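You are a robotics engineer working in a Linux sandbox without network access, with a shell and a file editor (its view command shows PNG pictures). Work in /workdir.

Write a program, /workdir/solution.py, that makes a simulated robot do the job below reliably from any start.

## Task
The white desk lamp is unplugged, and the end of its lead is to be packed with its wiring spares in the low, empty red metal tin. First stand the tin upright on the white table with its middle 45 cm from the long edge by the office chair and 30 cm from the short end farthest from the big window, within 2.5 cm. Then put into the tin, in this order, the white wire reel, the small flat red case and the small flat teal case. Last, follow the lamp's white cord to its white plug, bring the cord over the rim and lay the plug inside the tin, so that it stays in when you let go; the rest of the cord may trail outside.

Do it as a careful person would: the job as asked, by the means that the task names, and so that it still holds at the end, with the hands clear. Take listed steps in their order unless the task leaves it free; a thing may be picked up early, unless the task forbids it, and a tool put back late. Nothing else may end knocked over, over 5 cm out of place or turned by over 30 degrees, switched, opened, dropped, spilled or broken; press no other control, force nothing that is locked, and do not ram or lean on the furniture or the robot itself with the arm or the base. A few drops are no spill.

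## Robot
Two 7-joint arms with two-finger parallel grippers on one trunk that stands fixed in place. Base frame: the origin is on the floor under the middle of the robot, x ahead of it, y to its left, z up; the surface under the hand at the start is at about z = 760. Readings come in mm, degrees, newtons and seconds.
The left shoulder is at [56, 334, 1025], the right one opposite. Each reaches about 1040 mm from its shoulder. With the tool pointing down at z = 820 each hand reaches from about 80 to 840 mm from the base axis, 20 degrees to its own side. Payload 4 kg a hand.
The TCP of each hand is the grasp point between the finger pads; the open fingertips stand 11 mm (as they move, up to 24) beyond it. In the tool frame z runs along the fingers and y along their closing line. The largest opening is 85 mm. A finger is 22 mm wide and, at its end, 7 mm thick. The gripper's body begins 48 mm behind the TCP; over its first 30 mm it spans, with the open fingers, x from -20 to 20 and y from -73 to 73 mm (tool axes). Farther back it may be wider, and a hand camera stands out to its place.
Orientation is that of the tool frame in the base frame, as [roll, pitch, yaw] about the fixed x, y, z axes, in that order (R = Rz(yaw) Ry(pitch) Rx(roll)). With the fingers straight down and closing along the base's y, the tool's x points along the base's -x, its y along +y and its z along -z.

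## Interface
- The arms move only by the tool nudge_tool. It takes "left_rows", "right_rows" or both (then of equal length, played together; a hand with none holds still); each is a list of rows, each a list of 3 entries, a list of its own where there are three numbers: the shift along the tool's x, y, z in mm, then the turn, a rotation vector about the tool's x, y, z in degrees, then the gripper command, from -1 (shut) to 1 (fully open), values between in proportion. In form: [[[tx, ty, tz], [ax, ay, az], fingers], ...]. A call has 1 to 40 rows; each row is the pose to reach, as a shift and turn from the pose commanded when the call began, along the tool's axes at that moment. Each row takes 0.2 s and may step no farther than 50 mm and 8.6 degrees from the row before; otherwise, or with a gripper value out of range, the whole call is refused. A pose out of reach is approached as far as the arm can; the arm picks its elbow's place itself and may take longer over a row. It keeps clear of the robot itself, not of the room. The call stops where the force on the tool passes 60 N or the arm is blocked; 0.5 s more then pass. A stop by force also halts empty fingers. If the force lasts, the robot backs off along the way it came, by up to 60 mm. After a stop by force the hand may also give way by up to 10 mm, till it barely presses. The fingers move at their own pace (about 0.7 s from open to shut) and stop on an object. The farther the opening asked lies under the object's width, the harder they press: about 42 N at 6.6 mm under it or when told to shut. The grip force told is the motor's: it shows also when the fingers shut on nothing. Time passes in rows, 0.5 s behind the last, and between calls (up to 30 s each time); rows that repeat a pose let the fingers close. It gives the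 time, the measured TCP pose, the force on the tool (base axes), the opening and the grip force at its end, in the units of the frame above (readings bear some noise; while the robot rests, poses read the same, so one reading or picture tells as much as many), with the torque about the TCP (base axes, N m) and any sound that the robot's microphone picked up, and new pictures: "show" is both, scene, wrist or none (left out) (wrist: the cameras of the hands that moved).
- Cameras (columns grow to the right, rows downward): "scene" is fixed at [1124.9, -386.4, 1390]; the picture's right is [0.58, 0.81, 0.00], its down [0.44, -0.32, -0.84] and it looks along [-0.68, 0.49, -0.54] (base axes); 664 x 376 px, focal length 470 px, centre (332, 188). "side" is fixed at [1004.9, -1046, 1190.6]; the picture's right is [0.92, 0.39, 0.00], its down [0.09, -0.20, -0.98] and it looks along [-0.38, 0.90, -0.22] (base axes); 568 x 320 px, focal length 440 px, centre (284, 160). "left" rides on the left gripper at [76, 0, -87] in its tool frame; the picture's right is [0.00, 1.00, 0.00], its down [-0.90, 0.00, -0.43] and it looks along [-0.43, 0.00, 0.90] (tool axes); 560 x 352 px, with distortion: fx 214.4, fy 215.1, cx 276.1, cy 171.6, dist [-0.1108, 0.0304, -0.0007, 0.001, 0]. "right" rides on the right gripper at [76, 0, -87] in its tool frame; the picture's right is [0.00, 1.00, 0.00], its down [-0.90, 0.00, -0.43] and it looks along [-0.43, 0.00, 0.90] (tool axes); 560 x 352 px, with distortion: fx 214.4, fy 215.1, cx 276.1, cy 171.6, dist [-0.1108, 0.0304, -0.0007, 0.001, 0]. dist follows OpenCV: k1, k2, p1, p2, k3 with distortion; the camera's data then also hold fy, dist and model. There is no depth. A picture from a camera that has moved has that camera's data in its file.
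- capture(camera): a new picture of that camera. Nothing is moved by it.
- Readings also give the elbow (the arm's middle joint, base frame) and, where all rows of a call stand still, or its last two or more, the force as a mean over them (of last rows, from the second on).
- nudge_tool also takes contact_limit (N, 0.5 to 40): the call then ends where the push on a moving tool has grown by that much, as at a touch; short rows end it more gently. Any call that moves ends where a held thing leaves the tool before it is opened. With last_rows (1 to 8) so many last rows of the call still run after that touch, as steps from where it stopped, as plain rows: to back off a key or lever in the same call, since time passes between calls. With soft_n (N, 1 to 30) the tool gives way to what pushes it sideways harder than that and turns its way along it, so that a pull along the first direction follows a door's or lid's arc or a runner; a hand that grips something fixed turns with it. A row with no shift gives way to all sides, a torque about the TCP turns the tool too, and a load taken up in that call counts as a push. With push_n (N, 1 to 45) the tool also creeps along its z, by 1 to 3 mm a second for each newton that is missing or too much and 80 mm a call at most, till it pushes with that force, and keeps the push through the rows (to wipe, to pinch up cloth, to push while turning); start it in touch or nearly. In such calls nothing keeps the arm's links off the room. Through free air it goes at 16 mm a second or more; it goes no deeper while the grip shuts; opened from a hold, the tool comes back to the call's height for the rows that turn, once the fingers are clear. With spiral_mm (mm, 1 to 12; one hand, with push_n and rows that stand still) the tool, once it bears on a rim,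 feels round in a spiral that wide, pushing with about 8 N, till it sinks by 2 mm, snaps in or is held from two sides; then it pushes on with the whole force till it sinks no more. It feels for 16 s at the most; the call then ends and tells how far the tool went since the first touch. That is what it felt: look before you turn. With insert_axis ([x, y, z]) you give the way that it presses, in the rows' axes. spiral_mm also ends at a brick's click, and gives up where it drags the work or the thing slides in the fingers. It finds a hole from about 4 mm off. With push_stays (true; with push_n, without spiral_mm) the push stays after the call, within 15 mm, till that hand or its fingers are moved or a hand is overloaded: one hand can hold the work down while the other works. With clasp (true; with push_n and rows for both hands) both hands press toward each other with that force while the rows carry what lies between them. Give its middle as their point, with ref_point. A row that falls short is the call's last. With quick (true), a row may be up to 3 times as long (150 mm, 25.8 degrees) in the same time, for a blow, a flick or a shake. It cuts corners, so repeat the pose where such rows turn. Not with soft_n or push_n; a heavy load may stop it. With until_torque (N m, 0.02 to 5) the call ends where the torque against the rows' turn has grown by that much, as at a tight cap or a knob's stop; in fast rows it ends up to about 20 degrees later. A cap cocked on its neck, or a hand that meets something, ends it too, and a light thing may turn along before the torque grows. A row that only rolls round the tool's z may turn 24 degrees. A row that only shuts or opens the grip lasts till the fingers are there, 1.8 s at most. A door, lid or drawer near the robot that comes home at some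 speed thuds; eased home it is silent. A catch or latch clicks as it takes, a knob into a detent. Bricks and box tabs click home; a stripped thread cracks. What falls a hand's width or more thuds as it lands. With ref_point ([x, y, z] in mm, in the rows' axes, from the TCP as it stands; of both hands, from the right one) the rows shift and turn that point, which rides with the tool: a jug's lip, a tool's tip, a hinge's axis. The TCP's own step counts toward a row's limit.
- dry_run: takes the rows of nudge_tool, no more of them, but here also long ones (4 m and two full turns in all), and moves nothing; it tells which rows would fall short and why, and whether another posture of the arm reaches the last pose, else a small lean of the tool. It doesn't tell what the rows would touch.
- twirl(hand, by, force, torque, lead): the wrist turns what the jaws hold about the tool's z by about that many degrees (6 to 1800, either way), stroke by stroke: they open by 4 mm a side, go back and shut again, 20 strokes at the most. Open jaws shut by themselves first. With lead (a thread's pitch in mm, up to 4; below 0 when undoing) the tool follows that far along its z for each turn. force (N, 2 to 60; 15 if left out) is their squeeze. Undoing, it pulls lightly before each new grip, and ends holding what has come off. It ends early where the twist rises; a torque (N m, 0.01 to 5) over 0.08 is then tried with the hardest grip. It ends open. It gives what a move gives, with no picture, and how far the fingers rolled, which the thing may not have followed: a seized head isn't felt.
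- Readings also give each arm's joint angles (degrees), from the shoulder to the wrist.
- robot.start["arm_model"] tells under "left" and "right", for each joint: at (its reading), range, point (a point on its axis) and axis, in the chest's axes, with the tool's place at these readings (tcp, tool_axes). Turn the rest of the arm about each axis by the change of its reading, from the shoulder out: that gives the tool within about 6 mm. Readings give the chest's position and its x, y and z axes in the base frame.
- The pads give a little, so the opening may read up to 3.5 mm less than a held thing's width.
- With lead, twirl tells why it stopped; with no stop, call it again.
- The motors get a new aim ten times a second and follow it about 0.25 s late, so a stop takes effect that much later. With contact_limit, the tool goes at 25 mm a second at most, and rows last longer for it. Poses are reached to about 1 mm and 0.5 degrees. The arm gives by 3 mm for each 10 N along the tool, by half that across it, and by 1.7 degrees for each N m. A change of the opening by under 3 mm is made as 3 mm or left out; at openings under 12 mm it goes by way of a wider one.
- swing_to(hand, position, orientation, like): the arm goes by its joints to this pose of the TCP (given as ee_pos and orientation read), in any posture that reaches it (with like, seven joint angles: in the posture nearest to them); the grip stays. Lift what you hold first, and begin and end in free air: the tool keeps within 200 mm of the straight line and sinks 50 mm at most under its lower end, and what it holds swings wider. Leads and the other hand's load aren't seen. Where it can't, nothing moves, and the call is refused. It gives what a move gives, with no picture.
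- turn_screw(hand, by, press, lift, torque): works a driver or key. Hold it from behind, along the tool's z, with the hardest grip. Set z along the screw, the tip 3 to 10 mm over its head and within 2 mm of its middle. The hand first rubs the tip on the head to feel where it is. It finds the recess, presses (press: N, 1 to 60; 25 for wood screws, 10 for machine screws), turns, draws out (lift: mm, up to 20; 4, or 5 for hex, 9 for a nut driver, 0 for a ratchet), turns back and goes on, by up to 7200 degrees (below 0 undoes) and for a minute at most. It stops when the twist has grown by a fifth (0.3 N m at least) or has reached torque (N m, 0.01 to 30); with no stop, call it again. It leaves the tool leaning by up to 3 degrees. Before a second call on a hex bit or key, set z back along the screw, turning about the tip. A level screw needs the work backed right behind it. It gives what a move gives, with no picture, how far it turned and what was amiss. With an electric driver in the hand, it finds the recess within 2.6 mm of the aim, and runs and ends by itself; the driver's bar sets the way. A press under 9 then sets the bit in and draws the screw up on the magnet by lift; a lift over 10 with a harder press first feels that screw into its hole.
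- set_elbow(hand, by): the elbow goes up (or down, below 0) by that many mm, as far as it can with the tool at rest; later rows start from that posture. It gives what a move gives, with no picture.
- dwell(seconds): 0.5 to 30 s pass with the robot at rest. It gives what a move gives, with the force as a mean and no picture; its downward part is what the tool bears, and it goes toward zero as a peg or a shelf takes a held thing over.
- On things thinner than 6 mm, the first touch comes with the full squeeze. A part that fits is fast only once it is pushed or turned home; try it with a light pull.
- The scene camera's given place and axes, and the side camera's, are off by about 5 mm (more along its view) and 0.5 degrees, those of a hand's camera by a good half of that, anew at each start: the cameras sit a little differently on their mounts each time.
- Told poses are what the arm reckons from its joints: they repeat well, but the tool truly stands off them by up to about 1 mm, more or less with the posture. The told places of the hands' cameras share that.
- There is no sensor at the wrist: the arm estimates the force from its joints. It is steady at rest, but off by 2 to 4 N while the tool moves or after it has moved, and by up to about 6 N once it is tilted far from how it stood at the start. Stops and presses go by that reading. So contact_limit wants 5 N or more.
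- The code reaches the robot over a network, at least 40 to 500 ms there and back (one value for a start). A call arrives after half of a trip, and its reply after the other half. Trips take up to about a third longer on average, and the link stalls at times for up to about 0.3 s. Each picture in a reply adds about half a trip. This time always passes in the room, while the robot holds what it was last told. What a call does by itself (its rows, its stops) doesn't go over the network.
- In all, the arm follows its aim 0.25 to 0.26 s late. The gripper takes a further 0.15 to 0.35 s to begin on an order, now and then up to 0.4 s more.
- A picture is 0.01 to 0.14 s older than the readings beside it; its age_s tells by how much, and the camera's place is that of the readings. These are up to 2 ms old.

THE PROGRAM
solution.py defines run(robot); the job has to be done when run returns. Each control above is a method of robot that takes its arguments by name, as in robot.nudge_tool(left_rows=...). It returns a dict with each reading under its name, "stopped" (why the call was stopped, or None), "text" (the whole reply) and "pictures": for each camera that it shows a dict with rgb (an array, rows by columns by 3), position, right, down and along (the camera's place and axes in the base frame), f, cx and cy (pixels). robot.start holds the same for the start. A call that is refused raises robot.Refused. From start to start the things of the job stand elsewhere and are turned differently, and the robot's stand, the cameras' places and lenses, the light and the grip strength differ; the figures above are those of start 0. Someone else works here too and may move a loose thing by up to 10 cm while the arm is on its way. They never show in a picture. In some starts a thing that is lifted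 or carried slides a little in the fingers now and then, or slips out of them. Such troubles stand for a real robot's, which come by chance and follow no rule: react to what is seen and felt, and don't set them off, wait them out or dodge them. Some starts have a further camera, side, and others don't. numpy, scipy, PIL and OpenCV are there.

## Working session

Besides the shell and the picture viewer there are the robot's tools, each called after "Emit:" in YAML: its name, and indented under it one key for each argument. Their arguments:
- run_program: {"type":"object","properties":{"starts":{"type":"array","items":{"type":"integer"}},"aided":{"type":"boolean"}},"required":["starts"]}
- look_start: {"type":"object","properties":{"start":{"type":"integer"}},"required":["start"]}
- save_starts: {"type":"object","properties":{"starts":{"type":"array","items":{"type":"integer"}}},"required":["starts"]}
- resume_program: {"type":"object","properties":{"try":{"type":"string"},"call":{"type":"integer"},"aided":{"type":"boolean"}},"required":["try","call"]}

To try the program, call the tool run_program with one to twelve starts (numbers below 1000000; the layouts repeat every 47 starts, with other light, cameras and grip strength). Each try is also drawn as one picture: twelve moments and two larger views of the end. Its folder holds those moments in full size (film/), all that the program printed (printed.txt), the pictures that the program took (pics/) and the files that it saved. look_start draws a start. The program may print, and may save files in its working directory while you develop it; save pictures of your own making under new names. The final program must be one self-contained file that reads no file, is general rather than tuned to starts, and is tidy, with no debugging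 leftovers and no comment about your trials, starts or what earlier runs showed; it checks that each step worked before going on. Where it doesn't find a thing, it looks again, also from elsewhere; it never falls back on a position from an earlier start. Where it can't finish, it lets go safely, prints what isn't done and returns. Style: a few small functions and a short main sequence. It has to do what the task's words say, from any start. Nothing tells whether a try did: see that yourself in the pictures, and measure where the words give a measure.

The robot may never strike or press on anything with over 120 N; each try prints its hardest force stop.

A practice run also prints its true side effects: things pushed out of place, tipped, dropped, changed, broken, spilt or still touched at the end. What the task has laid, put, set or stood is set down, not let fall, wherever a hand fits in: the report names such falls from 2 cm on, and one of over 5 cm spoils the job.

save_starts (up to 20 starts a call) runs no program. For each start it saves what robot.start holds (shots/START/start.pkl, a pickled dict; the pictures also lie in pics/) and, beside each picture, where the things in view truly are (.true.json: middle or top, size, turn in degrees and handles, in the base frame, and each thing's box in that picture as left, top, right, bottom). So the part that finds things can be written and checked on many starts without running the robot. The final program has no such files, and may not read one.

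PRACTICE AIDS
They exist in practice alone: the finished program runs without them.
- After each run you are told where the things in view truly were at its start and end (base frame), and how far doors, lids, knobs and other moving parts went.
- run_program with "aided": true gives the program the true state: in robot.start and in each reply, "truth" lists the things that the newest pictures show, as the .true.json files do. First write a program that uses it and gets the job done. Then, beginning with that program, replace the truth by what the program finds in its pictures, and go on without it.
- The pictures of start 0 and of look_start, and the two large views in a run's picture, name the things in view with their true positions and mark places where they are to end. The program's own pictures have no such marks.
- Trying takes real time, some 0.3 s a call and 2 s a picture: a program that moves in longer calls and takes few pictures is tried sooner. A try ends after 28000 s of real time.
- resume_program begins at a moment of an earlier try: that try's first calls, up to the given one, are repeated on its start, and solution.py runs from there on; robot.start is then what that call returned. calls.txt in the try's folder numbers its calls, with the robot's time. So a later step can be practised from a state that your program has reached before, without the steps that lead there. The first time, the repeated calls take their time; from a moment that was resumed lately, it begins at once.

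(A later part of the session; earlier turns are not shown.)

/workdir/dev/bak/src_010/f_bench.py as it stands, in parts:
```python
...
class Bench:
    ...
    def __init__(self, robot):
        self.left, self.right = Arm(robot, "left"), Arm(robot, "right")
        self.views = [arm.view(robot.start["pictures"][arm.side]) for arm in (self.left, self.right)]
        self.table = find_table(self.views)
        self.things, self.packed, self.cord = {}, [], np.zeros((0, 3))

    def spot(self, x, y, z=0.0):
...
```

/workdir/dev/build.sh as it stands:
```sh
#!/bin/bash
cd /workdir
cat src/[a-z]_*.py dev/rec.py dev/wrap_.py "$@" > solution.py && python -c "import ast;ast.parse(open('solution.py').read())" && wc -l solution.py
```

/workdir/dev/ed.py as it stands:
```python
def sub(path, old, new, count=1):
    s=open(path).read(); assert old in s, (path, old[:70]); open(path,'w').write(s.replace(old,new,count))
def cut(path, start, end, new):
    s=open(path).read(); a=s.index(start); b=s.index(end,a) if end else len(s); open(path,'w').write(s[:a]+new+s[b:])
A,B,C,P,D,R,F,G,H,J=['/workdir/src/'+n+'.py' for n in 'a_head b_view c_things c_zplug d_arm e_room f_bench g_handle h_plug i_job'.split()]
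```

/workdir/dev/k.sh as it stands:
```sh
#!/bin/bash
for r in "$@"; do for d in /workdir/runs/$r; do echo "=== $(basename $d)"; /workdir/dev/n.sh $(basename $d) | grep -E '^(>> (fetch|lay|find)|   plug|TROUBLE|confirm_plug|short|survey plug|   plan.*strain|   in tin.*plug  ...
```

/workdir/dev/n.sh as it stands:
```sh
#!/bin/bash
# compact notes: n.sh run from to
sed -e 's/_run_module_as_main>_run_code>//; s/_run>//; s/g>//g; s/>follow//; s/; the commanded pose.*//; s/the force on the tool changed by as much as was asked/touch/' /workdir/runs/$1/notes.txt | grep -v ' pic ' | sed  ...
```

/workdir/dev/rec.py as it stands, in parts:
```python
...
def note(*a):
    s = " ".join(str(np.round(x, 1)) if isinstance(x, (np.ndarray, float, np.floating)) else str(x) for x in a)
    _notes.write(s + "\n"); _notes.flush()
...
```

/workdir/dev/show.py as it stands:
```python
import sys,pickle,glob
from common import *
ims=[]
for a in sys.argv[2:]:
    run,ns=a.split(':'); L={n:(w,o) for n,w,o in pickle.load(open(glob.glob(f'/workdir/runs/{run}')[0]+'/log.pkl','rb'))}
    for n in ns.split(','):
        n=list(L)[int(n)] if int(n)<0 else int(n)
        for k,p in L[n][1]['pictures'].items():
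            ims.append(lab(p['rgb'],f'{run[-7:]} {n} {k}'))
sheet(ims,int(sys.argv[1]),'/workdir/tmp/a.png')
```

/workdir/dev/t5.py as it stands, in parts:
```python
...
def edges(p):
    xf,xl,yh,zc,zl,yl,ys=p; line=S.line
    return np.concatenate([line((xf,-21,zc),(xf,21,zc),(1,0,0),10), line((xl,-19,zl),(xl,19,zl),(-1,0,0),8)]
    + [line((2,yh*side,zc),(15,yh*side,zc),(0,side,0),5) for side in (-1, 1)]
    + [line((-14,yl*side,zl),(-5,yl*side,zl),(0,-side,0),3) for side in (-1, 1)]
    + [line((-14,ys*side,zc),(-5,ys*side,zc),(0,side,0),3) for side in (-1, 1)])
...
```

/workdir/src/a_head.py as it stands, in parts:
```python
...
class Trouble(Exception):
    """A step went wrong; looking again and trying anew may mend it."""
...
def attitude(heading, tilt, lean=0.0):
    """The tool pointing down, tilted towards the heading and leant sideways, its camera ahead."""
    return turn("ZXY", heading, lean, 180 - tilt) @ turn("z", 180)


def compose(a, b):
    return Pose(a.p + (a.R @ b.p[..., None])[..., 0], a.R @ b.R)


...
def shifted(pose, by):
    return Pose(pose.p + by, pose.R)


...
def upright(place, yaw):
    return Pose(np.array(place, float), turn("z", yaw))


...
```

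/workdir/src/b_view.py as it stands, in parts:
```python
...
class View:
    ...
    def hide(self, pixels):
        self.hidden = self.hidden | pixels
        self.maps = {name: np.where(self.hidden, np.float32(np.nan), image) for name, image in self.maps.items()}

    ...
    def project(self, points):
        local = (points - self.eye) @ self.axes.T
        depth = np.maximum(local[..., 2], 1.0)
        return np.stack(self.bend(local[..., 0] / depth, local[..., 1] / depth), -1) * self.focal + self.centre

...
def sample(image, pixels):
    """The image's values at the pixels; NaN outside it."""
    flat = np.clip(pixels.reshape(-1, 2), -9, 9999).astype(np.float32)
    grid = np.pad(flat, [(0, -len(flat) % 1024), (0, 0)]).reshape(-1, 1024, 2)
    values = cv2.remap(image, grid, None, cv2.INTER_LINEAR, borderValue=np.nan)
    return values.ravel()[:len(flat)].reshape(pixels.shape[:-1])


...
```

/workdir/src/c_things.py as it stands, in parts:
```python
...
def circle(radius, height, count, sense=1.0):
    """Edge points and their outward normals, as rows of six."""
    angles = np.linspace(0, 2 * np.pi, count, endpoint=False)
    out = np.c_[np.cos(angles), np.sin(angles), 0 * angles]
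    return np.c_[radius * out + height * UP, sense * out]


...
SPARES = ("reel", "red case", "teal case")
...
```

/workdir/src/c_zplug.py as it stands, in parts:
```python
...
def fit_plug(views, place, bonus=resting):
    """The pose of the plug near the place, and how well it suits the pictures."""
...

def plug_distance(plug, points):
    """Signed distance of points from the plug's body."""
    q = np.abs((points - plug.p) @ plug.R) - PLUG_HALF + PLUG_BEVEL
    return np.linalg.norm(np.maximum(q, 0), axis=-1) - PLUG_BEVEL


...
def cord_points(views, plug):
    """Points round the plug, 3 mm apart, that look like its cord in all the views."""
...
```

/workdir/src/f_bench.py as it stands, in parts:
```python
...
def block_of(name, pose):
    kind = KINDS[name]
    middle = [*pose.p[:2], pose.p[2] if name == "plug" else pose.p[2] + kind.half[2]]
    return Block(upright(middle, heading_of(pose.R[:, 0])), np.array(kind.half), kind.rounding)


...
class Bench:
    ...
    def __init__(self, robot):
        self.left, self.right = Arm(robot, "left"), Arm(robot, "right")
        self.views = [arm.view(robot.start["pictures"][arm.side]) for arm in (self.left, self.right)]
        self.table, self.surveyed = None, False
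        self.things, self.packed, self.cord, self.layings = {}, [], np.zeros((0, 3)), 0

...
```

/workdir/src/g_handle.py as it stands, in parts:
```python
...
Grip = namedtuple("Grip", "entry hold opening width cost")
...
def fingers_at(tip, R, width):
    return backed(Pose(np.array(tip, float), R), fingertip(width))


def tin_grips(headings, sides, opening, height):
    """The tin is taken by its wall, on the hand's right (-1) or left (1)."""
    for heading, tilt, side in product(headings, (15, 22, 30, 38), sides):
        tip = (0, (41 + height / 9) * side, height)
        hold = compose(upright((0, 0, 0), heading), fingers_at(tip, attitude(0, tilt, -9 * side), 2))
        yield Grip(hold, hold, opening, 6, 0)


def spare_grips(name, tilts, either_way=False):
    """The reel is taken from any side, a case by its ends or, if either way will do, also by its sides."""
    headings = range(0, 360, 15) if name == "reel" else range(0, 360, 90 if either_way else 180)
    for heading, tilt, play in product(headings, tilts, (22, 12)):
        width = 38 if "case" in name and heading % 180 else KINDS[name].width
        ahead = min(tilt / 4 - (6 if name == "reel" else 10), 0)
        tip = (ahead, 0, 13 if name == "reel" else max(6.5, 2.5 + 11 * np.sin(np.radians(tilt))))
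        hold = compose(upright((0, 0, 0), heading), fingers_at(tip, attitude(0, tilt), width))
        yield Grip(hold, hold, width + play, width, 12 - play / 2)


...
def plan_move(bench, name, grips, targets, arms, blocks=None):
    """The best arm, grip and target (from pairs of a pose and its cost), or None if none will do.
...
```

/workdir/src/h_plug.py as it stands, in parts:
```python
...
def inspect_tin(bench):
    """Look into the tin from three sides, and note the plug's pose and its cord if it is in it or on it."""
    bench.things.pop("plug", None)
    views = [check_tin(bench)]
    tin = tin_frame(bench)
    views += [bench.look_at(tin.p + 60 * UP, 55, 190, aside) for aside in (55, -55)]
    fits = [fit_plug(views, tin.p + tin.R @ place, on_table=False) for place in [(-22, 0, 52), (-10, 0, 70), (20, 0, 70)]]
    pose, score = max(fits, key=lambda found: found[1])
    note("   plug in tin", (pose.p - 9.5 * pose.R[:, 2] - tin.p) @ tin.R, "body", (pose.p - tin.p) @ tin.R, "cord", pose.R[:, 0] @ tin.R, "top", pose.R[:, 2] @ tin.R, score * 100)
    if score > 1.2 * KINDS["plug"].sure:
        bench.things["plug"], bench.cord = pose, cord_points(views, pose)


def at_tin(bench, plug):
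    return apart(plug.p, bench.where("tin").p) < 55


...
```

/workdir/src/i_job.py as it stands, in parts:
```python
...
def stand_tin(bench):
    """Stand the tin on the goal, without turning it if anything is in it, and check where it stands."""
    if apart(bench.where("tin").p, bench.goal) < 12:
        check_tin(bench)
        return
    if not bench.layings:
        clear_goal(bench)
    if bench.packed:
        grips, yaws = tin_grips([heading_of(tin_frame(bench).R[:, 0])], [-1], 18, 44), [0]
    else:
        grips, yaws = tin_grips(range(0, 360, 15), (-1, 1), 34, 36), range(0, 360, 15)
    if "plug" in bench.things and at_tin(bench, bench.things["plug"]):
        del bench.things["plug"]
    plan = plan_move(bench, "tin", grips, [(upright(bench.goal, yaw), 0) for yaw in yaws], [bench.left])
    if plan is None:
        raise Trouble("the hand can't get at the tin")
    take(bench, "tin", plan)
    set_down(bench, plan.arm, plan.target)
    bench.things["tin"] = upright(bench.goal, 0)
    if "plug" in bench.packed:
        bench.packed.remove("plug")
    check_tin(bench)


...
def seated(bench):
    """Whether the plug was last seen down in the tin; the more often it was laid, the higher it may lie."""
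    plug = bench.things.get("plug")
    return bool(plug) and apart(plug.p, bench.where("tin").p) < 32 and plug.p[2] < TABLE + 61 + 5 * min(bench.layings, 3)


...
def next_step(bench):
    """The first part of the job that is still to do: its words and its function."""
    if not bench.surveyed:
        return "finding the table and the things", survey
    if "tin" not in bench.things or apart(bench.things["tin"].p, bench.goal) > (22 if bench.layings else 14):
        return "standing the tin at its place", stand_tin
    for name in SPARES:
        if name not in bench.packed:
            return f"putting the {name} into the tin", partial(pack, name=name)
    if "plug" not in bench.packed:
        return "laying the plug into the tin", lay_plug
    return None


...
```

```bash
cd /workdir/dev; python - <<'E'
from ed import *
sub(P,'''def plug_distance(''','''def whitened(view, tin):
    """The view with its brightness in shares of the table's round the tin, so that only white things show edges."""
    level = np.nanmedian(sample(view.maps["grey"], view.project(tin.p + circle(75, 0, 40)[:, :3])))
    view = copy(view)
    view.grey = np.float32(0.3 * np.clip(np.exp(view.grey - level), 0.2, 1.3))
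    view.maps = {"grey": view.grey}
    view.hide(view.hidden)
    return view


def fit_plug_at_tin(views, tin):
    """The pose of the plug in or on the tin, or None; its whole body has to be white, as a case's label is too."""
    def bonus(C, R):
        points = C[:, None] + inside @ R.transpose(0, 2, 1)
        white = [np.clip(np.nan_to_num(sample(view.grey, view.project(points)) - 0.15) / 0.06, 0, 1) for view in views]
        return np.mean(white, axis=(0, 2)) - 1 + 0.1 * R[:, 2, 2]

    views, inside = [whitened(view, tin) for view in views], np.array(list(product((-13, 0, 13), (-11, 0, 11), (-5, 7))))
    fits = [fit_plug(views, tin.p + tin.R @ place, bonus) for place in [(-22, 0, 52), (-10, 0, 70), (20, 0, 70)]]
    pose, score = max(fits, key=lambda found: found[1])
    note("   plug in tin", (pose.p - 9.5 * pose.R[:, 2] - tin.p) @ tin.R, "body", (pose.p - tin.p) @ tin.R, "cord", pose.R[:, 0] @ tin.R, "top", pose.R[:, 2] @ tin.R, score * 100)
    return pose if score > 1.1 else None


def plug_distance(''')
cut(H,'    fits = [fit_plug(views, tin.p','def at_tin','''    plug = fit_plug_at_tin(views, tin)
    if plug:
        bench.things["plug"], bench.cord = plug, cord_points(views, plug)


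''')
sub(J,'TABLE + 61 + 5 * min','TABLE + 62 + 5 * min')
cut(G,'def tin_grips','def spare_grips','''def tin_grips(opening, height):
    """The tin is taken by its wall, on the hand's right or left, the fingertips reaching down to that height."""
    for heading, tilt, side in product(range(0, 360, 15), (15, 22, 30, 38), (-1, 1)):
        tip = (0, (41 + height / 9) * side, height)
        hold = compose(upright((0, 0, 0), heading), fingers_at(tip, attitude(0, tilt, -9 * side), 2))
        yield Grip(hold, hold, opening, 6, 0)


''')
cut(J,'    if bench.packed:\n        grips','    if plan is None:\n        raise Trouble("the hand can\'t get at the tin")','''    grips, yaws = (tin_grips(20, 50), [0]) if bench.packed else (tin_grips(34, 36), range(0, 360, 15))
    riders = []
    if "plug" in bench.things and at_tin(bench, bench.things["plug"]):
        plug = bench.things.pop("plug")
        riders = [block_of("plug", shifted(plug, along * plug.R[:, 0])) for along in (0, 35)]
        bench.packed, bench.mendings = list(SPARES), bench.mendings + 1
    blocks = bench.blocks(["tin"]) + riders, bench.blocks(["tin"])
    plan = plan_move(bench, "tin", grips, [(upright(bench.goal, yaw), 0) for yaw in yaws], [bench.left], blocks)
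''')
sub(J,'''    if "plug" in bench.packed:
        bench.packed.remove("plug")
''','')
sub(J,'(22 if bench.layings else 14)','(21 if bench.mendings else 14)')
sub(F,'''        self.things, self.packed, self.cord, self.layings = {}, [], np.zeros((0, 3)), 0''','''        self.things, self.packed, self.cord = {}, [], np.zeros((0, 3))
        self.layings = self.mendings = 0''')
E
./n.sh 013_start56 | grep -n -B6 TROUBLE | cut -c1-170; ./n.sh 013_start61 | grep -n -B3 -A3 "TROUBLE the teal" | cut -c1-210
```

```text
20-   plan ('left', 34, 0.0, [300.0, 450.0, 0.0], 'mark', 21.8) 
21-17 stand_tin>take>travel>move l t 43.1 [622.2, 89.9, 903.6] [-179.9, -25.4, -23.4] F [0.8, -1.1, 1.1] w 85.1 0.0 [21, 33, -2, 95, 3, 27, -2] 1376  
22-18 stand_tin>take>travel>move l t 44.5 [543.4, 42.8, 900.3] [170.6, -14.5, -27.6] F [-0.2, 0.4, 0.2] w 85.1 0.1 [17, 34, -13, 92, -4, 40, 5] 1375  
23-19 stand_tin>take>travel>move l t 45.3 [544.5, 43.6, 881.5] [170.8, -15.1, -27.7] F [-0.9, -1.0, 1.7] w 85.1 0.0 [17, 35, -13, 94, -4, 37, 5] 1369  
24-   fit tin 1 7 [525.  -13.7] err [ 6.  65.3] -0.0
25-   fit tin 3 114 [522.9 -67.2] err [ 3.9 11.8] -0.0
26:TROUBLE the tin isn't as it was last seen
--
33-   plan ('left', 34, 0.0, [300.0, 450.0, 0.0], 'mark', 21.8) 
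34-25 stand_tin>take>travel>move l t 53.0 [582.9, 22.5, 904.5] [179.9, -25.0, -30.4] F [-1.5, 0.6, -1.1] w 85.1 0.0 [28, 33, -3, 95, 3, 27, -3] 1378  
35-26 stand_tin>take>travel>move l t 54.6 [465.0, -92.2, 898.6] [-170.6, -14.6, -47.3] F [-1.1, -0.8, 1.3] w 85.1 0.0 [53, 36, 2, 87, 13, 44, -14] 1366  
36-27 stand_tin>take>travel>move l t 55.4 [464.9, -92.4, 881.6] [-170.5, -14.8, -47.9] F [-1.2, -0.8, 1.8] w 85.1 0.2 [53, 37, 2, 89, 14, 41, -14] 1361  
37-   fit tin 1 5 [520.7 -78.8] err [10.7 35.2] -0.0
38-   fit tin 2 121 [ 509.8 -115.4] err [-0.2 -1.4] -0.0
39:TROUBLE the tin isn't as it was last seen
141-106 attempt>pack>take>grip l t 169.0 [505.9, -27.7, 786.6] [-179.9, -10.9, -37.9] F [0.2, -0.2, 0.7] w 49.9 41.7 [35, 46, -6, 92, 8, 32, -8] 1320  
142-107 attempt>pack>take>move l t 170.4 [505.2, -27.5, 817.5] [-179.9, -10.9, -37.8] F [0.6, 0.6, -0.9] w 49.9 42.0 [35, 43, -6, 91, 8, 36, -7] 1335  
143-108 attempt>pack>travel>move l t 171.8 [620.0, 19.5, 857.3] [180.0, -24.5, -29.5] F [-0.6, -0.7, 0.3] w 25.9 1.8 [26, 41, -5, 90, 7, 25, -5] 1343 stopped in row 4 (left hand): the held thing left the tool
144:TROUBLE the teal case left the fingers
145->> pack
146->> check_tin
147-109 check_tin>look_at>travel>move l t 173.3 [681.5, 97.5, 904.7] [179.8, -25.2, -20.8] F [-0.6, -1.2, -0.5] w 85.2 0.0 [17, 39, -5, 83, 5, 33, -3] 1351  
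```

```bash
cd /workdir/dev; ./build.sh
```

```text
1442 solution.py
```

Emit:
run_program:
  starts: [64,47,48,49,51,52,53,66]
  aided: true

```text
start 64: the program ran to its end; ended at 329 s after 173 calls; force stops 0; side effects: none; picture: runs/014_start64/film.png
truly, at the start (base frame, mm): scrap tin middle [862.0, 196.0, 790.0], turned -60.0 degrees; art table top top [1153.0, -403.0, 760.0], turned -45.0 degrees; wire reel middle [470.0, -81.0, 770.0], turned -121.0 degrees; clip case middle [578.0, -194.0, 767.0], turned -145.0 degrees; washer case middle [798.0, -189.0, 767.0], turned -8.0 degrees; desk lamp plug middle [748.0, 302.0, 780.0], turned 153.0 degrees
truly, at the end (base frame, mm): scrap tin middle [826.0, 146.0, 790.0], turned -43.0 degrees; art table top top [1153.0, -403.0, 760.0], turned -45.0 degrees; wire reel middle [839.0, 142.0, 774.0], turned -88.0 degrees; clip case middle [838.0, 142.0, 791.0], turned -106.0 degrees; washer case middle [842.0, 143.0, 805.0], turned 84.0 degrees; desk lamp plug middle [801.0, 155.0, 815.0], turned -171.0 degrees
truly, parts that move: desk lamp head turns from 0 (shut) to 70 (open) degrees: -0 at the start, -0 to -0 on the way, -0 at the end; desk lamp switch slides from 0 (shut) to 16 (open) mm: 0 at the start, 0 to 0 on the way, 0 at the end
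Trouble in putting the teal case into the tin: the teal case left the fingers.
Trouble in laying the plug into the tin: the plug doesn't lie down in the tin.
The tin stands at its place, packed.

start 47: the program ran to its end; ended at 638 s after 337 calls; force stops 0; side effects: none; picture: runs/014_start47/film.png
truly, at the start (base frame, mm): scrap tin middle [631.0, 145.0, 790.0], turned 52.0 degrees; art table top top [1082.0, -403.0, 760.0], turned -45.0 degrees; wire reel middle [684.0, 42.0, 770.0], turned -140.0 degrees; clip case middle [596.0, -146.0, 767.0], turned -53.0 degrees; washer case middle [544.0, -191.0, 767.0], turned 102.0 degrees; desk lamp plug middle [845.0, 105.0, 780.0], turned 176.0 degrees; thread spool middle [714.0, -318.0, 782.0], turned -45.0 degrees
truly, at the end (base frame, mm): scrap tin middle [747.0, 147.0, 790.0], turned 49.0 degrees; art table top top [1082.0, -403.0, 760.0], turned -45.0 degrees; wire reel middle [755.0, 136.0, 774.0], turned -172.0 degrees; clip case middle [756.0, 138.0, 791.0], turned -141.0 degrees; washer case middle [756.0, 136.0, 805.0], turned 38.0 degrees; desk lamp plug middle [736.0, 166.0, 813.0], turned 128.0 degrees
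truly, parts that move: desk lamp head turns from 0 (shut) to 70 (open) degrees: -0 at the start, -0 to -0 on the way, -0 at the end; desk lamp switch slides from 0 (shut) to 16 (open) mm: 0 at the start, 0 to 0 on the way, 0 at the end; stapler arm turns from 0 (shut) to 9 (open) degrees: -0 at the start, -0 to -0 on the way, -0 at the end
Trouble in putting the teal case into the tin: the teal case left the fingers.
Trouble in laying the plug into the tin: the hand can't get at the plug.
Trouble in laying the plug into the tin: the grip on the plug is 0 mm wide.
Trouble in laying the plug into the tin: the grip on the plug is 0 mm wide.
Trouble in laying the plug into the tin: the plug doesn't lie down in the tin.
The tin stands at its place, packed.

start 48: the program ran to its end; ended at 523 s after 313 calls; force stops 0; side effects: none; picture: runs/014_start48/film.png
truly, at the start (base frame, mm): scrap tin middle [674.0, 117.0, 790.0], turned 96.0 degrees; wire reel middle [626.0, -43.0, 770.0], turned -98.0 degrees; clip case middle [480.0, 108.0, 767.0], turned 62.0 degrees; washer case middle [624.0, -284.0, 767.0], turned -58.0 degrees; desk lamp plug middle [1027.0, 380.0, 780.0], turned -155.0 degrees
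truly, at the end (base frame, mm): scrap tin middle [748.0, 80.0, 790.0], turned 89.0 degrees; art table top top [1082.0, -474.0, 760.0], turned -45.0 degrees; wire reel middle [751.0, 70.0, 774.0], turned -127.0 degrees; clip case middle [754.0, 69.0, 791.0], turned 27.0 degrees; washer case middle [753.0, 65.0, 805.0], turned 15.0 degrees; desk lamp plug middle [740.0, 91.0, 819.0], turned -102.0 degrees
truly, parts that move: desk lamp head turns from 0 (shut) to 70 (open) degrees: -0 at the start, -0 to -0 on the way, -0 at the end; desk lamp switch slides from 0 (shut) to 16 (open) mm: 0 at the start, 0 to 0 on the way, 0 at the end; stapler arm turns from 0 (shut) to 9 (open) degrees: -0 at the start, -0 to -0 on the way, -0 at the end
Trouble in laying the plug into the tin: the plug lies askew in the fingers.
Trouble in laying the plug into the tin: the plug lies askew in the fingers.
Trouble in laying the plug into the tin: the plug doesn't lie down in the tin.
Trouble in laying the plug into the tin: the plug lies askew in the fingers.
Trouble in laying the plug into the tin: the plug lies askew in the fingers.
The tin stands at its place, packed.

start 49: the program ran to its end; ended at 462 s after 227 calls; force stops 0; side effects: none; picture: runs/014_start49/film.png
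truly, at the start (base frame, mm): scrap tin middle [583.0, 146.0, 790.0], turned 31.0 degrees; wire reel middle [469.0, 66.0, 770.0], turned -165.0 degrees; clip case middle [375.0, -50.0, 767.0], turned -121.0 degrees; washer case middle [674.0, -225.0, 767.0], turned -139.0 degrees; desk lamp plug middle [970.0, 456.0, 781.0], turned 50.0 degrees
truly, at the end (base frame, mm): scrap tin middle [760.0, 79.0, 790.0], turned 29.0 degrees; art table top top [1082.0, -473.0, 760.0], turned -45.0 degrees; wire reel middle [770.0, 68.0, 774.0], turned 169.0 degrees; clip case middle [768.0, 67.0, 791.0], turned -148.0 degrees; washer case middle [769.0, 66.0, 805.0], turned -148.0 degrees; desk lamp plug middle [755.0, 100.0, 811.0], turned 106.0 degrees
truly, parts that move: desk lamp head turns from 0 (shut) to 70 (open) degrees: -0 at the start, -0 to -0 on the way, -0 at the end; desk lamp switch slides from 0 (shut) to 16 (open) mm: 0 at the start, 0 to 0 on the way, 0 at the end
Trouble in laying the plug into the tin: the plug lies askew in the fingers.
Trouble in laying the plug into the tin: the grip on the plug is 0 mm wide.
Trouble in laying the plug into the tin: the fingers met something at the plug.
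The tin stands at its place, packed.

start 51: the program ran to its end; ended at 334 s after 180 calls; force stops 0; side effects: none; picture: runs/014_start51/film.png
truly, at the start (base frame, mm): scrap tin middle [494.0, 42.0, 790.0], turned 76.0 degrees; art table top top [1082.0, -403.0, 760.0], turned -45.0 degrees; wire reel middle [330.0, -23.0, 770.0], turned 67.0 degrees; clip case middle [395.0, 121.0, 767.0], turned 49.0 degrees; washer case middle [612.0, -306.0, 767.0], turned 23.0 degrees; desk lamp plug middle [970.0, 527.0, 781.0], turned 53.0 degrees; thread spool middle [714.0, -318.0, 782.0], turned -45.0 degrees
truly, at the end (base frame, mm): scrap tin middle [747.0, 149.0, 790.0], turned 77.0 degrees; art table top top [1082.0, -403.0, 760.0], turned -45.0 degrees; wire reel middle [752.0, 136.0, 774.0], turned 58.0 degrees; clip case middle [752.0, 137.0, 791.0], turned 25.0 degrees; washer case middle [752.0, 133.0, 806.0], turned 22.0 degrees; desk lamp plug middle [743.0, 169.0, 808.0], turned 112.0 degrees
truly, parts that move: desk lamp head turns from 0 (shut) to 70 (open) degrees: -0 at the start, -0 to -0 on the way, -0 at the end; desk lamp switch slides from 0 (shut) to 16 (open) mm: 0 at the start, 0 to 0 on the way, 0 at the end
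Trouble in laying the plug into the tin: the plug lies askew in the fingers.
The tin stands at its place, packed.

start 52: the program ran to its end; ended at 358 s after 163 calls; force stops 0; side effects: none; picture: runs/014_start52/film.png
truly, at the start (base frame, mm): scrap tin middle [685.0, 129.0, 790.0], turned -138.0 degrees; art table top top [1153.0, -474.0, 760.0], turned -45.0 degrees; wire reel middle [585.0, -216.0, 770.0], turned 135.0 degrees; clip case middle [704.0, -100.0, 767.0], turned -28.0 degrees; washer case middle [835.0, -172.0, 767.0], turned 95.0 degrees; desk lamp plug middle [752.0, 320.0, 781.0], turned 106.0 degrees
truly, at the end (base frame, mm): scrap tin middle [815.0, 75.0, 790.0], turned -121.0 degrees; art table top top [1153.0, -474.0, 760.0], turned -45.0 degrees; wire reel middle [826.0, 68.0, 774.0], turned 145.0 degrees; clip case middle [825.0, 69.0, 791.0], turned -125.0 degrees; washer case middle [830.0, 68.0, 806.0], turned 64.0 degrees; desk lamp plug middle [797.0, 86.0, 806.0], turned 154.0 degrees
truly, parts that move: desk lamp head turns from 0 (shut) to 70 (open) degrees: -0 at the start, -0 to -0 on the way, -0 at the end; desk lamp switch slides from 0 (shut) to 16 (open) mm: 0 at the start, 0 to 0 on the way, 0 at the end
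Trouble in standing the tin at its place: the fingers met something at the tin.
The tin stands at its place, packed.

start 53: the program ran to its end; ended at 337 s after 201 calls; force stops 0; side effects: none; picture: runs/014_start53/film.png
truly, at the start (base frame, mm): scrap tin middle [477.0, 62.0, 790.0], turned -155.0 degrees; art table top top [1117.0, -509.0, 760.0], turned -45.0 degrees; wire reel middle [709.0, -344.0, 770.0], turned 141.0 degrees; clip case middle [614.0, -120.0, 767.0], turned -62.0 degrees; washer case middle [832.0, -302.0, 767.0], turned -39.0 degrees; desk lamp plug middle [868.0, 121.0, 781.0], turned 124.0 degrees
truly, at the end (base frame, mm): scrap tin middle [790.0, 45.0, 790.0], turned -151.0 degrees; art table top top [1117.0, -509.0, 760.0], turned -45.0 degrees; wire reel middle [795.0, 33.0, 774.0], turned 85.0 degrees; clip case middle [795.0, 33.0, 791.0], turned -160.0 degrees; washer case middle [794.0, 32.0, 805.0], turned 21.0 degrees; desk lamp plug middle [788.0, 67.0, 812.0], turned 95.0 degrees
truly, parts that move: desk lamp head turns from 0 (shut) to 70 (open) degrees: -0 at the start, -0 to -0 on the way, -0 at the end; desk lamp switch slides from 0 (shut) to 16 (open) mm: 0 at the start, 0 to 0 on the way, 0 at the end; stapler arm turns from 0 (shut) to 9 (open) degrees: -0 at the start, -0 to -0 on the way, -0 at the end
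Trouble in putting the reel into the tin: the reel left the fingers.
The tin stands at its place, packed.

start 66: the program ran to its end; ended at 372 s after 217 calls; force stops 0; side effects: none; picture: runs/014_start66/film.png
truly, at the start (base frame, mm): scrap tin middle [543.0, 238.0, 790.0], turned -49.0 degrees; art table top top [1153.0, -403.0, 760.0], turned -45.0 degrees; wire reel middle [496.0, -66.0, 770.0], turned 28.0 degrees; clip case middle [726.0, -4.0, 767.0], turned -5.0 degrees; washer case middle [874.0, -212.0, 767.0], turned -5.0 degrees; desk lamp plug middle [737.0, 81.0, 781.0], turned 123.0 degrees
truly, at the end (base frame, mm): scrap tin middle [818.0, 144.0, 790.0], turned -77.0 degrees; art table top top [1153.0, -403.0, 760.0], turned -45.0 degrees; wire reel middle [822.0, 132.0, 774.0], turned -10.0 degrees; clip case middle [822.0, 132.0, 791.0], turned 16.0 degrees; washer case middle [822.0, 130.0, 805.0], turned 15.0 degrees; desk lamp plug middle [805.0, 158.0, 815.0], turned 75.0 degrees
truly, parts that move: desk lamp head turns from 0 (shut) to 70 (open) degrees: -0 at the start, -0 to -0 on the way, -0 at the end; desk lamp switch slides from 0 (shut) to 16 (open) mm: 0 at the start, 0 to 0 on the way, 0 at the end
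Trouble in putting the teal case into the tin: the teal case left the fingers.
The tin stands at its place, packed.
```

```bash
cd /workdir/dev; ./k.sh 014_start47 014_start48 014_start49 014_start51 014_start64 | grep -v '^short [01]\.. *$' | sed 's/reel.*plug \[/plug [/' | cut -c1-185
```

```text
=== 014_start47
survey plug [421.7 784.5  23.4] 128.9
   in tin: plug [97, 48, 20] t21 tin-goal [-2.5  1.5] tilt 0
   in tin: plug [97, 48, 20] t21 tin-goal [-2.5  1.5] tilt 0
   in tin: plug [96, 48, 20] t21 tin-goal [-2.5  0.5] tilt 0
TROUBLE the teal case left the fingers
   in tin: plug [96, 48, 20] t21 tin-goal [-2.5  0.5] tilt 0
   in tin: plug [96, 49, 20] t21 tin-goal [-2.5 -0.5] tilt 0
>> lay_plug
   plug [455.2 780.8  34.6] boot -66.7 pitch -5.9 roll -20.5 up 0.9 score 96.1 err [245.2 166.4   5.8] 164.5 tilt 21
>> find_plug
   plug [376.3 742.8  19.5] boot 84.4 pitch 7.6 roll 79.2 up 0.1 score 71.6 err [159.6 201.2  -1.8] -1.7 tilt 21
   plug [724.3 613.4  24.8] boot 217.5 pitch 50.0 roll -40.0 up 0.0 score 145.1 err [ 318.7 -135.5    4.6] -1.3 tilt 21
>> fetch_plug
TROUBLE the hand can't get at the plug
>> lay_plug
   plug [712.1 599.   25.5] boot 22.6 pitch 41.4 roll 47.3 up -0.2 score 133.7 err [ 301.2 -137.2    6.9] -1.1 tilt 21
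>> find_plug
   plug [716.2 613.6  24.3] boot 201.0 pitch 24.4 roll -65.5 up 0.0 score 127.8 err [ 316.  -130.3    4.1] -16.8 tilt 21
   plug [702.6 616.1  24. ] boot 195.6 pitch 33.2 roll -55.1 up -0.2 score 130.2 err [ 309.9 -119.9    5.6] -46.0 tilt 21
   plug [470.4 776.6  29.1] boot -78.7 pitch -2.4 roll -46.3 up 0.7 score 120.8 err [250.1 154.6   2.6] 152.9 tilt 21
   plug [396.5 491.2  31.1] boot 130.0 pitch -22.6 roll 1.4 up 0.9 score 162.6 err [-0.  -0.8  2.3] -1.6 tilt 21
   plan ('left', 72, 19.1, [278.0, 451.0, 68.0], 'mark', -24.0) side askew 43 tip 0,-4 tilt 40 lean 5 twist 34 gap 2 BERTH yaw 90 dip 15 roll 0 tilt 3 lean 0 twist 126 strain 47
confirm_plug 1.9 [-0.5 -0.8  0. ]
TROUBLE the grip on the plug is 0 mm wide
>> lay_plug
   plug [407.  482.   26.9] boot 122.3 pitch -22.1 roll 0.1 up 0.9 score 172.4 err [-6.4 -0.7 -2.9] -18.7 tilt 51
   plan ('left', 66, 28.0, [278.0, 451.0, 68.0], 'mark', -21.1) end askew 24 tip -5,-8 tilt 22 lean -0 twist 14 gap 17 BERTH yaw 90 dip 0 roll 15 tilt 9 lean 0 twist 36 strain 34
confirm_plug 2.0 [1.2 1.5 0. ]
TROUBLE the grip on the plug is 0 mm wide
>> lay_plug
   plug [407.4 508.8  29. ] boot 132.9 pitch -12.4 roll -49.7 up 0.6 score 197.5 err [ 0.1 -0.2  2.2] -2.2 tilt 54
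   plan ('left', 72, 16.4, [278.0, 451.0, 68.0], 'mark', -22.6) side askew 43 tip 5,0 tilt 30 lean -14 twist 41 gap 17 BERTH yaw 90 dip 15 roll 0 tilt 15 lean 0 twist 125 strain 64
confirm_plug 2.4 [-0.  -0.8  0. ]
short 23.8 predicted 51.6
   in tin: plug [-17, 8, 58] t9 tin-goal [-2.5  1.5] tilt 0
   plug in tin [-19.2   6.6  60.5] body [-19.6   7.4  70. ] cord [ 0.   1.  -0.1] top [-0.   0.1  1. ] 200.1
TROUBLE the plug doesn't lie down in the tin
>> lay_plug
   in tin: plug [-17, 8, 58] t9 tin-goal [-2.5  1.5] tilt 0
   plug in tin [-19.4   6.7  60.5] body [-19.4   7.5  70. ] cord [ 0.   1.  -0.1] top [-0.   0.1  1. ] 205.2
   plan ('left', 60, 10.4, [277.0, 452.0, 68.0], 'mark', 2.0) side askew 0 tip 10,0 tilt 7 lean 0 twist 53 gap 14 BERTH yaw 90 dip 15 roll 0 tilt 27 lean 0 twist 54 strain 20
confirm_plug 2.6 [1.6 1.4 0. ]
short 19.8 predicted 51.6
   in tin: plug [-22, 4, 53] t7 tin-goal [-1.5 -0.5] tilt 0
   plug in tin [-20.6   1.5  55. ] body [-23.    1.7  64.2] cord [ 0.1  1.  -0. ] top [-0.3  0.   1. ] 202.3
=== 014_start48
survey plug [276.4 863.4  29.8] 153.9
>> fetch_near teal case
>> lay_plug
   plug [276.5 861.1  29.3] boot 152.2 pitch -21.5 roll -0.6 up 0.9 score 245.7 err [-2.9  1.2  0.4] -7.6 tilt 44
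   plan ('left', 60, 23.4, [282.0, 456.0, 68.0], 'mark', -43.7) end askew 0 tip -0,-8 tilt 52 lean 21 twist 37 gap 20 BERTH yaw 180 dip 0 roll 30 tilt 18 lean 0 twist 55 strain 80
>> fetch_plug
   plan ('left', 60, 18.1, [191.0, 649.0, 29.0], 'mark', -67.6) end askew 0 tip -15,-0 tilt 52 lean 21 twist 37 gap 25 strain 1
confirm_plug 2.5 [-0.1 -0.9  0. ]
   plug [204.6 680.3  29. ] boot 188.9 pitch -30.5 roll 22.7 up 0.8 score 218.5 err [ 0.5 -0.2  1.7] 1.7 tilt 43
   plan ('left', 66, 15.2, [282.0, 456.0, 68.0], 'mark', -27.9) side askew 34 tip 15,9 tilt 41 lean -11 twist 58 gap 30 BERTH yaw 180 dip 0 roll 0 tilt 12 lean 0 twist 35 strain 65
confirm_plug 2.2 [-1.1 -2.1  0. ]
TROUBLE the plug lies askew in the fingers
>> lay_plug
   plug [192.4 679.9  27.7] boot 188.4 pitch -14.4 roll 47.3 up 0.6 score 225.9 err [0.6 0.4 0.7] 6.3 tilt 51
   plan ('left', 66, 18.1, [282.0, 456.0, 68.0], 'mark', -24.7) side askew 50 tip 15,9 tilt 35 lean -2 twist 56 gap 30 BERTH yaw 180 dip 15 roll -0 tilt 9 lean 0 twist 35 strain 81
confirm_plug 2.2 [-1.3 -1.4  0. ]
TROUBLE the plug lies askew in the fingers
>> lay_plug
   plug [201.1 635.5  24.7] boot 191.6 pitch -4.5 roll 63.9 up 0.4 score 236.3 err [ 1.1 -0.9  1.6] 2.4 tilt 65
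   plan ('left', 54, 15.2, [282.0, 456.0, 68.0], 'mark', -27.9) face askew 12 tip -10,-8 tilt 31 lean -15 twist 41 gap 30 BERTH yaw -135 dip 15 roll 90 tilt 9 lean -0 twist 9 strain 33
confirm_plug 2.6 [ 0.3 -2.   0. ]
short 15.6 predicted 63.4
   in tin: plug [-15, 4, 60] t49 tin-goal [ 1.  -0.2] tilt 0
   plug in tin [-16.2   3.3  62.8] body [-20.5   8.8  69.2] cord [-0.7 -0.7  0.2] top [-0.5  0.6  0.7] 210.4
TROUBLE the plug doesn't lie down in the tin
>> lay_plug
   in tin: plug [-15, 4, 60] t49 tin-goal [ 1.  -0.2] tilt 0
   plug in tin [-15.7   3.3  63. ] body [-20.1   8.8  69.4] cord [-0.7 -0.7  0.2] top [-0.5  0.6  0.7] 213.0
   plan ('left', 66, 28.1, [280.0, 456.0, 68.0], 'mark', -23.7) side askew 50 tip 0,-4 tilt 18 lean 1 twist 1 gap 17 BERTH yaw -90 dip 30 roll 0 tilt 6 lean 0 twist 54 strain 53
confirm_plug 2.7 [ 1.3 -0.3  0. ]
TROUBLE the plug lies askew in the fingers
>> lay_plug
   plug [158.1 582.   29. ] boot 192.8 pitch -14.0 roll 51.3 up 0.6 score 250.4 err [ 1.4 -0.4  3.5] -1.4 tilt 58
   plan ('left', 66, 18.1, [280.0, 456.0, 68.0], 'mark', -24.3) side askew 50 tip 15,9 tilt 36 lean 2 twist 46 gap 30 BERTH yaw 180 dip 15 roll -0 tilt 9 lean 0 twist 35 strain 78
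confirm_plug 2.4 [-0.7 -0.6  0. ]
TROUBLE the plug lies askew in the fingers
>> lay_plug
   plug [161.8 552.5  26.1] boot 188.9 pitch -4.0 roll 61.4 up 0.5 score 236.7 err [0.5 0.3 2.6] 5.6 tilt 64
   plan ('left', 48, 13.5, [280.0, 456.0, 68.0], 'mark', -24.8) face askew 12 tip 15,-4 tilt 17 lean -16 twist 27 gap 30 BERTH yaw 180 dip 0 roll 75 tilt 15 lean -15 twist 35 strain 46
confirm_plug 2.7 [ 2.  -3.5  0. ]
short 15.2 predicted 63.8
   in tin: plug [-14, 0, 59] t50 tin-goal [-2.   3.8] tilt 0
   plug in tin [-13.4  -2.2  62.4] body [-17.6   3.6  68.6] cord [-0.8 -0.6  0.1] top [-0.4  0.6  0.7] 207.9
=== 014_start49
survey plug [189.4 878.3  28.1] 236.9
>> fetch_near teal case
>> lay_plug
   plug [185.7 876.9  30.5] boot 4.0 pitch 2.6 roll -0.0 up 1.0 score 243.3 err [-0.6  0.6 -0. ] -1.0 tilt 2
   plan ('left', 66, 22.0, [278.0, 455.0, 68.0], 'mark', -25.1) side askew 43 tip 10,4 tilt 44 lean -41 twist 68 gap 17 BERTH yaw 90 dip 15 roll 0 tilt 39 lean 0 twist 54 strain 13
confirm_plug 2.6 [-0.6 -3.6  0. ]
TROUBLE the plug lies askew in the fingers
>> lay_plug
   plug [186.9 875.4  30.6] boot 4.1 pitch 5.5 roll 0.2 up 1.0 score 238.4 err [-0.3  0.4  0.2] 0.1 tilt 5
   plan ('left', 60, 18.8, [278.0, 455.0, 68.0], 'mark', -18.8) side askew 38 tip 5,0 tilt 40 lean -38 twist 58 gap 14 BERTH yaw 90 dip 15 roll 0 tilt 27 lean 0 twist 54 strain 10
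confirm_plug 2.6 [-0.6 -2.8  0. ]
TROUBLE the grip on the plug is 0 mm wide
>> lay_plug
   plug [192.7 909.4  30.8] boot -14.9 pitch 2.8 roll -0.0 up 1.0 score 264.1 err [ 0.3 -0.4  0.3] -0.9 tilt 3
   plan ('left', 60, 34.9, [278.0, 455.0, 68.0], 'mark', -47.7) side askew 50 tip 15,-0 tilt 44 lean -44 twist 96 gap 1 BERTH yaw 90 dip 15 roll 0 tilt 39 lean 0 twist 54 strain 16
>> fetch_plug
   plan ('left', 60, 34.9, [184.0, 596.0, 31.0], 'mark', -100.2) side askew 0 tip 15,0 tilt 44 lean -44 twist 96 gap 1 strain 4
confirm_plug 2.5 [-4.4 -4.8  0. ]
TROUBLE the fingers met something at the plug
>> lay_plug
   plug [192.2 908.1  31.6] boot -15.8 pitch 3.3 roll -0.5 up 1.0 score 256.6 err [-1.  -1.1  1.1] -1.8 tilt 3
   plan ('left', 54, 17.3, [278.0, 455.0, 68.0], 'mark', -49.5) face askew 24 tip 15,-0 tilt 65 lean -65 twist 56 gap 30 BERTH yaw 105 dip 60 roll -90 tilt 48 lean 0 twist 70 strain 92
>> fetch_plug
   plan ('left', 54, 25.3, [156.0, 661.0, 32.0], 'mark', -94.6) end askew 0 tip -15,-0 tilt 59 lean -13 twist 5 gap -1 strain 20
confirm_plug 2.5 [-0.7 -1.3  0. ]
   plug [189.7 667.6  30.5] boot 45.7 pitch 4.0 roll 1.3 up 1.0 score 211.8 err [ 0.7 -0.6 -0. ] -1.2 tilt 1
   plan ('left', 60, 7.4, [278.0, 455.0, 68.0], 'mark', 7.9) side askew 0 tip 10,0 tilt 16 lean -1 twist 3 gap 30 BERTH yaw 90 dip 15 roll 0 tilt 27 lean 0 twist 54 strain 12
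confirm_plug 2.1 [ 0.9 -1.   0. ]
short 19.3 predicted 51.6
   in tin: plug [-20, 8, 51] t13 tin-goal [11.9  4.8] tilt 0
   plug in tin [-20.    5.7  53.3] body [-22.3   6.   62.6] cord [0.3 1.  0. ] top [-0.2  0.   1. ] 184.9
=== 014_start51
survey plug [194.1 881.6  31.1] 237.2
>> fetch_near teal case
>> lay_plug
   plug [189.4 878.   33.6] boot 9.1 pitch 0.0 roll -0.1 up 1.0 score 249.1 err [1.4 0.1 3.1] 1.1 tilt 2
   plan ('left', 60, 19.7, [280.0, 451.0, 68.0], 'mark', -24.6) side askew 38 tip 10,4 tilt 42 lean -38 twist 57 gap 12 BERTH yaw 90 dip 15 roll 0 tilt 39 lean 0 twist 54 strain 15
confirm_plug 2.6 [-0.6 -3.7  0. ]
TROUBLE the plug lies askew in the fingers
>> lay_plug
   plug [206.8 651.9  33.1] boot 57.3 pitch 8.7 roll 0.1 up 1.0 score 220.7 err [2.8 0.7 2.7] -0.6 tilt 2
   plan ('left', 60, 7.0, [280.0, 451.0, 68.0], 'mark', 8.2) side askew 0 tip 0,0 tilt 9 lean -0 twist 11 gap 30 BERTH yaw 90 dip 15 roll 0 tilt 15 lean 0 twist 55 strain 10
confirm_plug 1.9 [ 0.5 -2.3  0. ]
short 8.9 predicted 51.6
   in tin: plug [-18, 10, 48] t9 tin-goal [-1.3  3.6] tilt 0
   plug in tin [-20.1   8.6  50.9] body [-19.4   6.9  60.2] cord [0.3 0.9 0.1] top [ 0.1 -0.2  1. ] 214.7
=== 014_start64
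survey plug [139.5 518.8  24.9] 233.1
>> fetch_near teal case
TROUBLE the teal case left the fingers
short 2.1
>> lay_plug
   plug [137.8 516.9  29.8] boot 107.9 pitch -22.8 roll 7.0 up 0.9 score 220.5 err [ 0.6 -0.5  1.1] -3.0 tilt 26
   plan ('left', 60, 9.9, [280.0, 449.0, 68.0], 'mark', -4.7) side askew 12 tip 10,0 tilt 12 lean 5 twist 63 gap 30 BERTH yaw 90 dip 15 roll 0 tilt 27 lean 0 twist 54 strain 57
confirm_plug 1.2 [-1.   0.9  0. ]
short 19.8 predicted 51.6
   in tin: plug [-23, -13, 55] t22 tin-goal [7.2 3.9] tilt 0
   plug in tin [-23.8 -12.6  58.1] body [-20.7 -12.4  67.1] cord [-0.8  0.6  0.2] top [0.3 0.  0.9] 208.0
TROUBLE the plug doesn't lie down in the tin
>> lay_plug
   in tin: plug [-23, -13, 55] t22 tin-goal [7.2 3.9] tilt 0
   plug in tin [-23.5 -13.6  57.4] body [-20.8 -12.7  66.4] cord [-0.8  0.6  0.2] top [0.3 0.1 1. ] 194.7
```

```bash
cd /workdir/dev; grep ' pic ' ../runs/014_start47/notes.txt | grep -E 'cord_views|inspect_plug' | awk '{print $1, $NF}' | sed 's/_run_module.*run>//; s/g>//g; s/>look_at>look//' | tr '\n' ';' | cut -c1-1800
```

```text
7 attempt>survey>cord_views;10 attempt>survey>cord_views;13 attempt>survey>cord_views;104 attempt>lay_plufresh_pluinspect_plulook_at>look;106 attempt>lay_plufresh_pluinspect_plulook_at>look;109 attempt>lay_plufresh_pluinspect_plulook_at>look;112 fresh_pluwhere>find_plucord_views;115 fresh_pluwhere>find_plucord_views;118 fresh_pluwhere>find_plucord_views;121 fresh_pluwhere>find_pluinspect_plulook_at>look;126 fresh_pluwhere>find_pluinspect_plulook_at>look;132 fresh_pluwhere>find_pluinspect_plulook_at>look;138 fresh_pluwhere>find_pluinspect_plulook_at>look;140 fresh_pluwhere>find_pluinspect_plulook_at>look;142 fresh_pluwhere>find_pluinspect_plulook_at>look;144 attempt>lay_plufresh_pluinspect_plulook_at>look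;147 attempt>lay_plufresh_pluinspect_plulook_at>look;149 attempt>lay_plufresh_pluinspect_plulook_at>look;154 fresh_pluwhere>find_plucord_views;157 fresh_pluwhere>find_plucord_views;160 fresh_pluwhere>find_plucord_views;163 fresh_pluwhere>find_pluinspect_plulook_at>look;165 fresh_pluwhere>find_pluinspect_plulook_at>look;169 fresh_pluwhere>find_pluinspect_plulook_at>look;172 fresh_pluwhere>find_pluinspect_plulook_at>look;175 fresh_pluwhere>find_pluinspect_plulook_at>look;177 fresh_pluwhere>find_pluinspect_plulook_at>look;182 fresh_pluwhere>find_plucord_views;185 fresh_pluwhere>find_plucord_views;188 fresh_pluwhere>find_plucord_views;193 fresh_pluwhere>find_pluinspect_plulook_at>look;195 fresh_pluwhere>find_pluinspect_plulook_at>look;198 fresh_pluwhere>find_pluinspect_plulook_at>look;203 fresh_pluwhere>find_pluinspect_plulook_at>look;207 fresh_pluwhere>find_pluinspect_plulook_at>look;212 fresh_pluwhere>find_pluinspect_plulook_at>look;226 attempt>lay_plufresh_pluinspect_plulook_at>look;231 attempt>lay_plufresh_pluinspect_plulook_at>look;237 attempt>lay_plufresh_pluinspect_pl
```

```bash
cd /workdir/dev; python show.py 3 014_start47:7,10,13,104,138,140,203,207,212
```

```text
(no output)
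```

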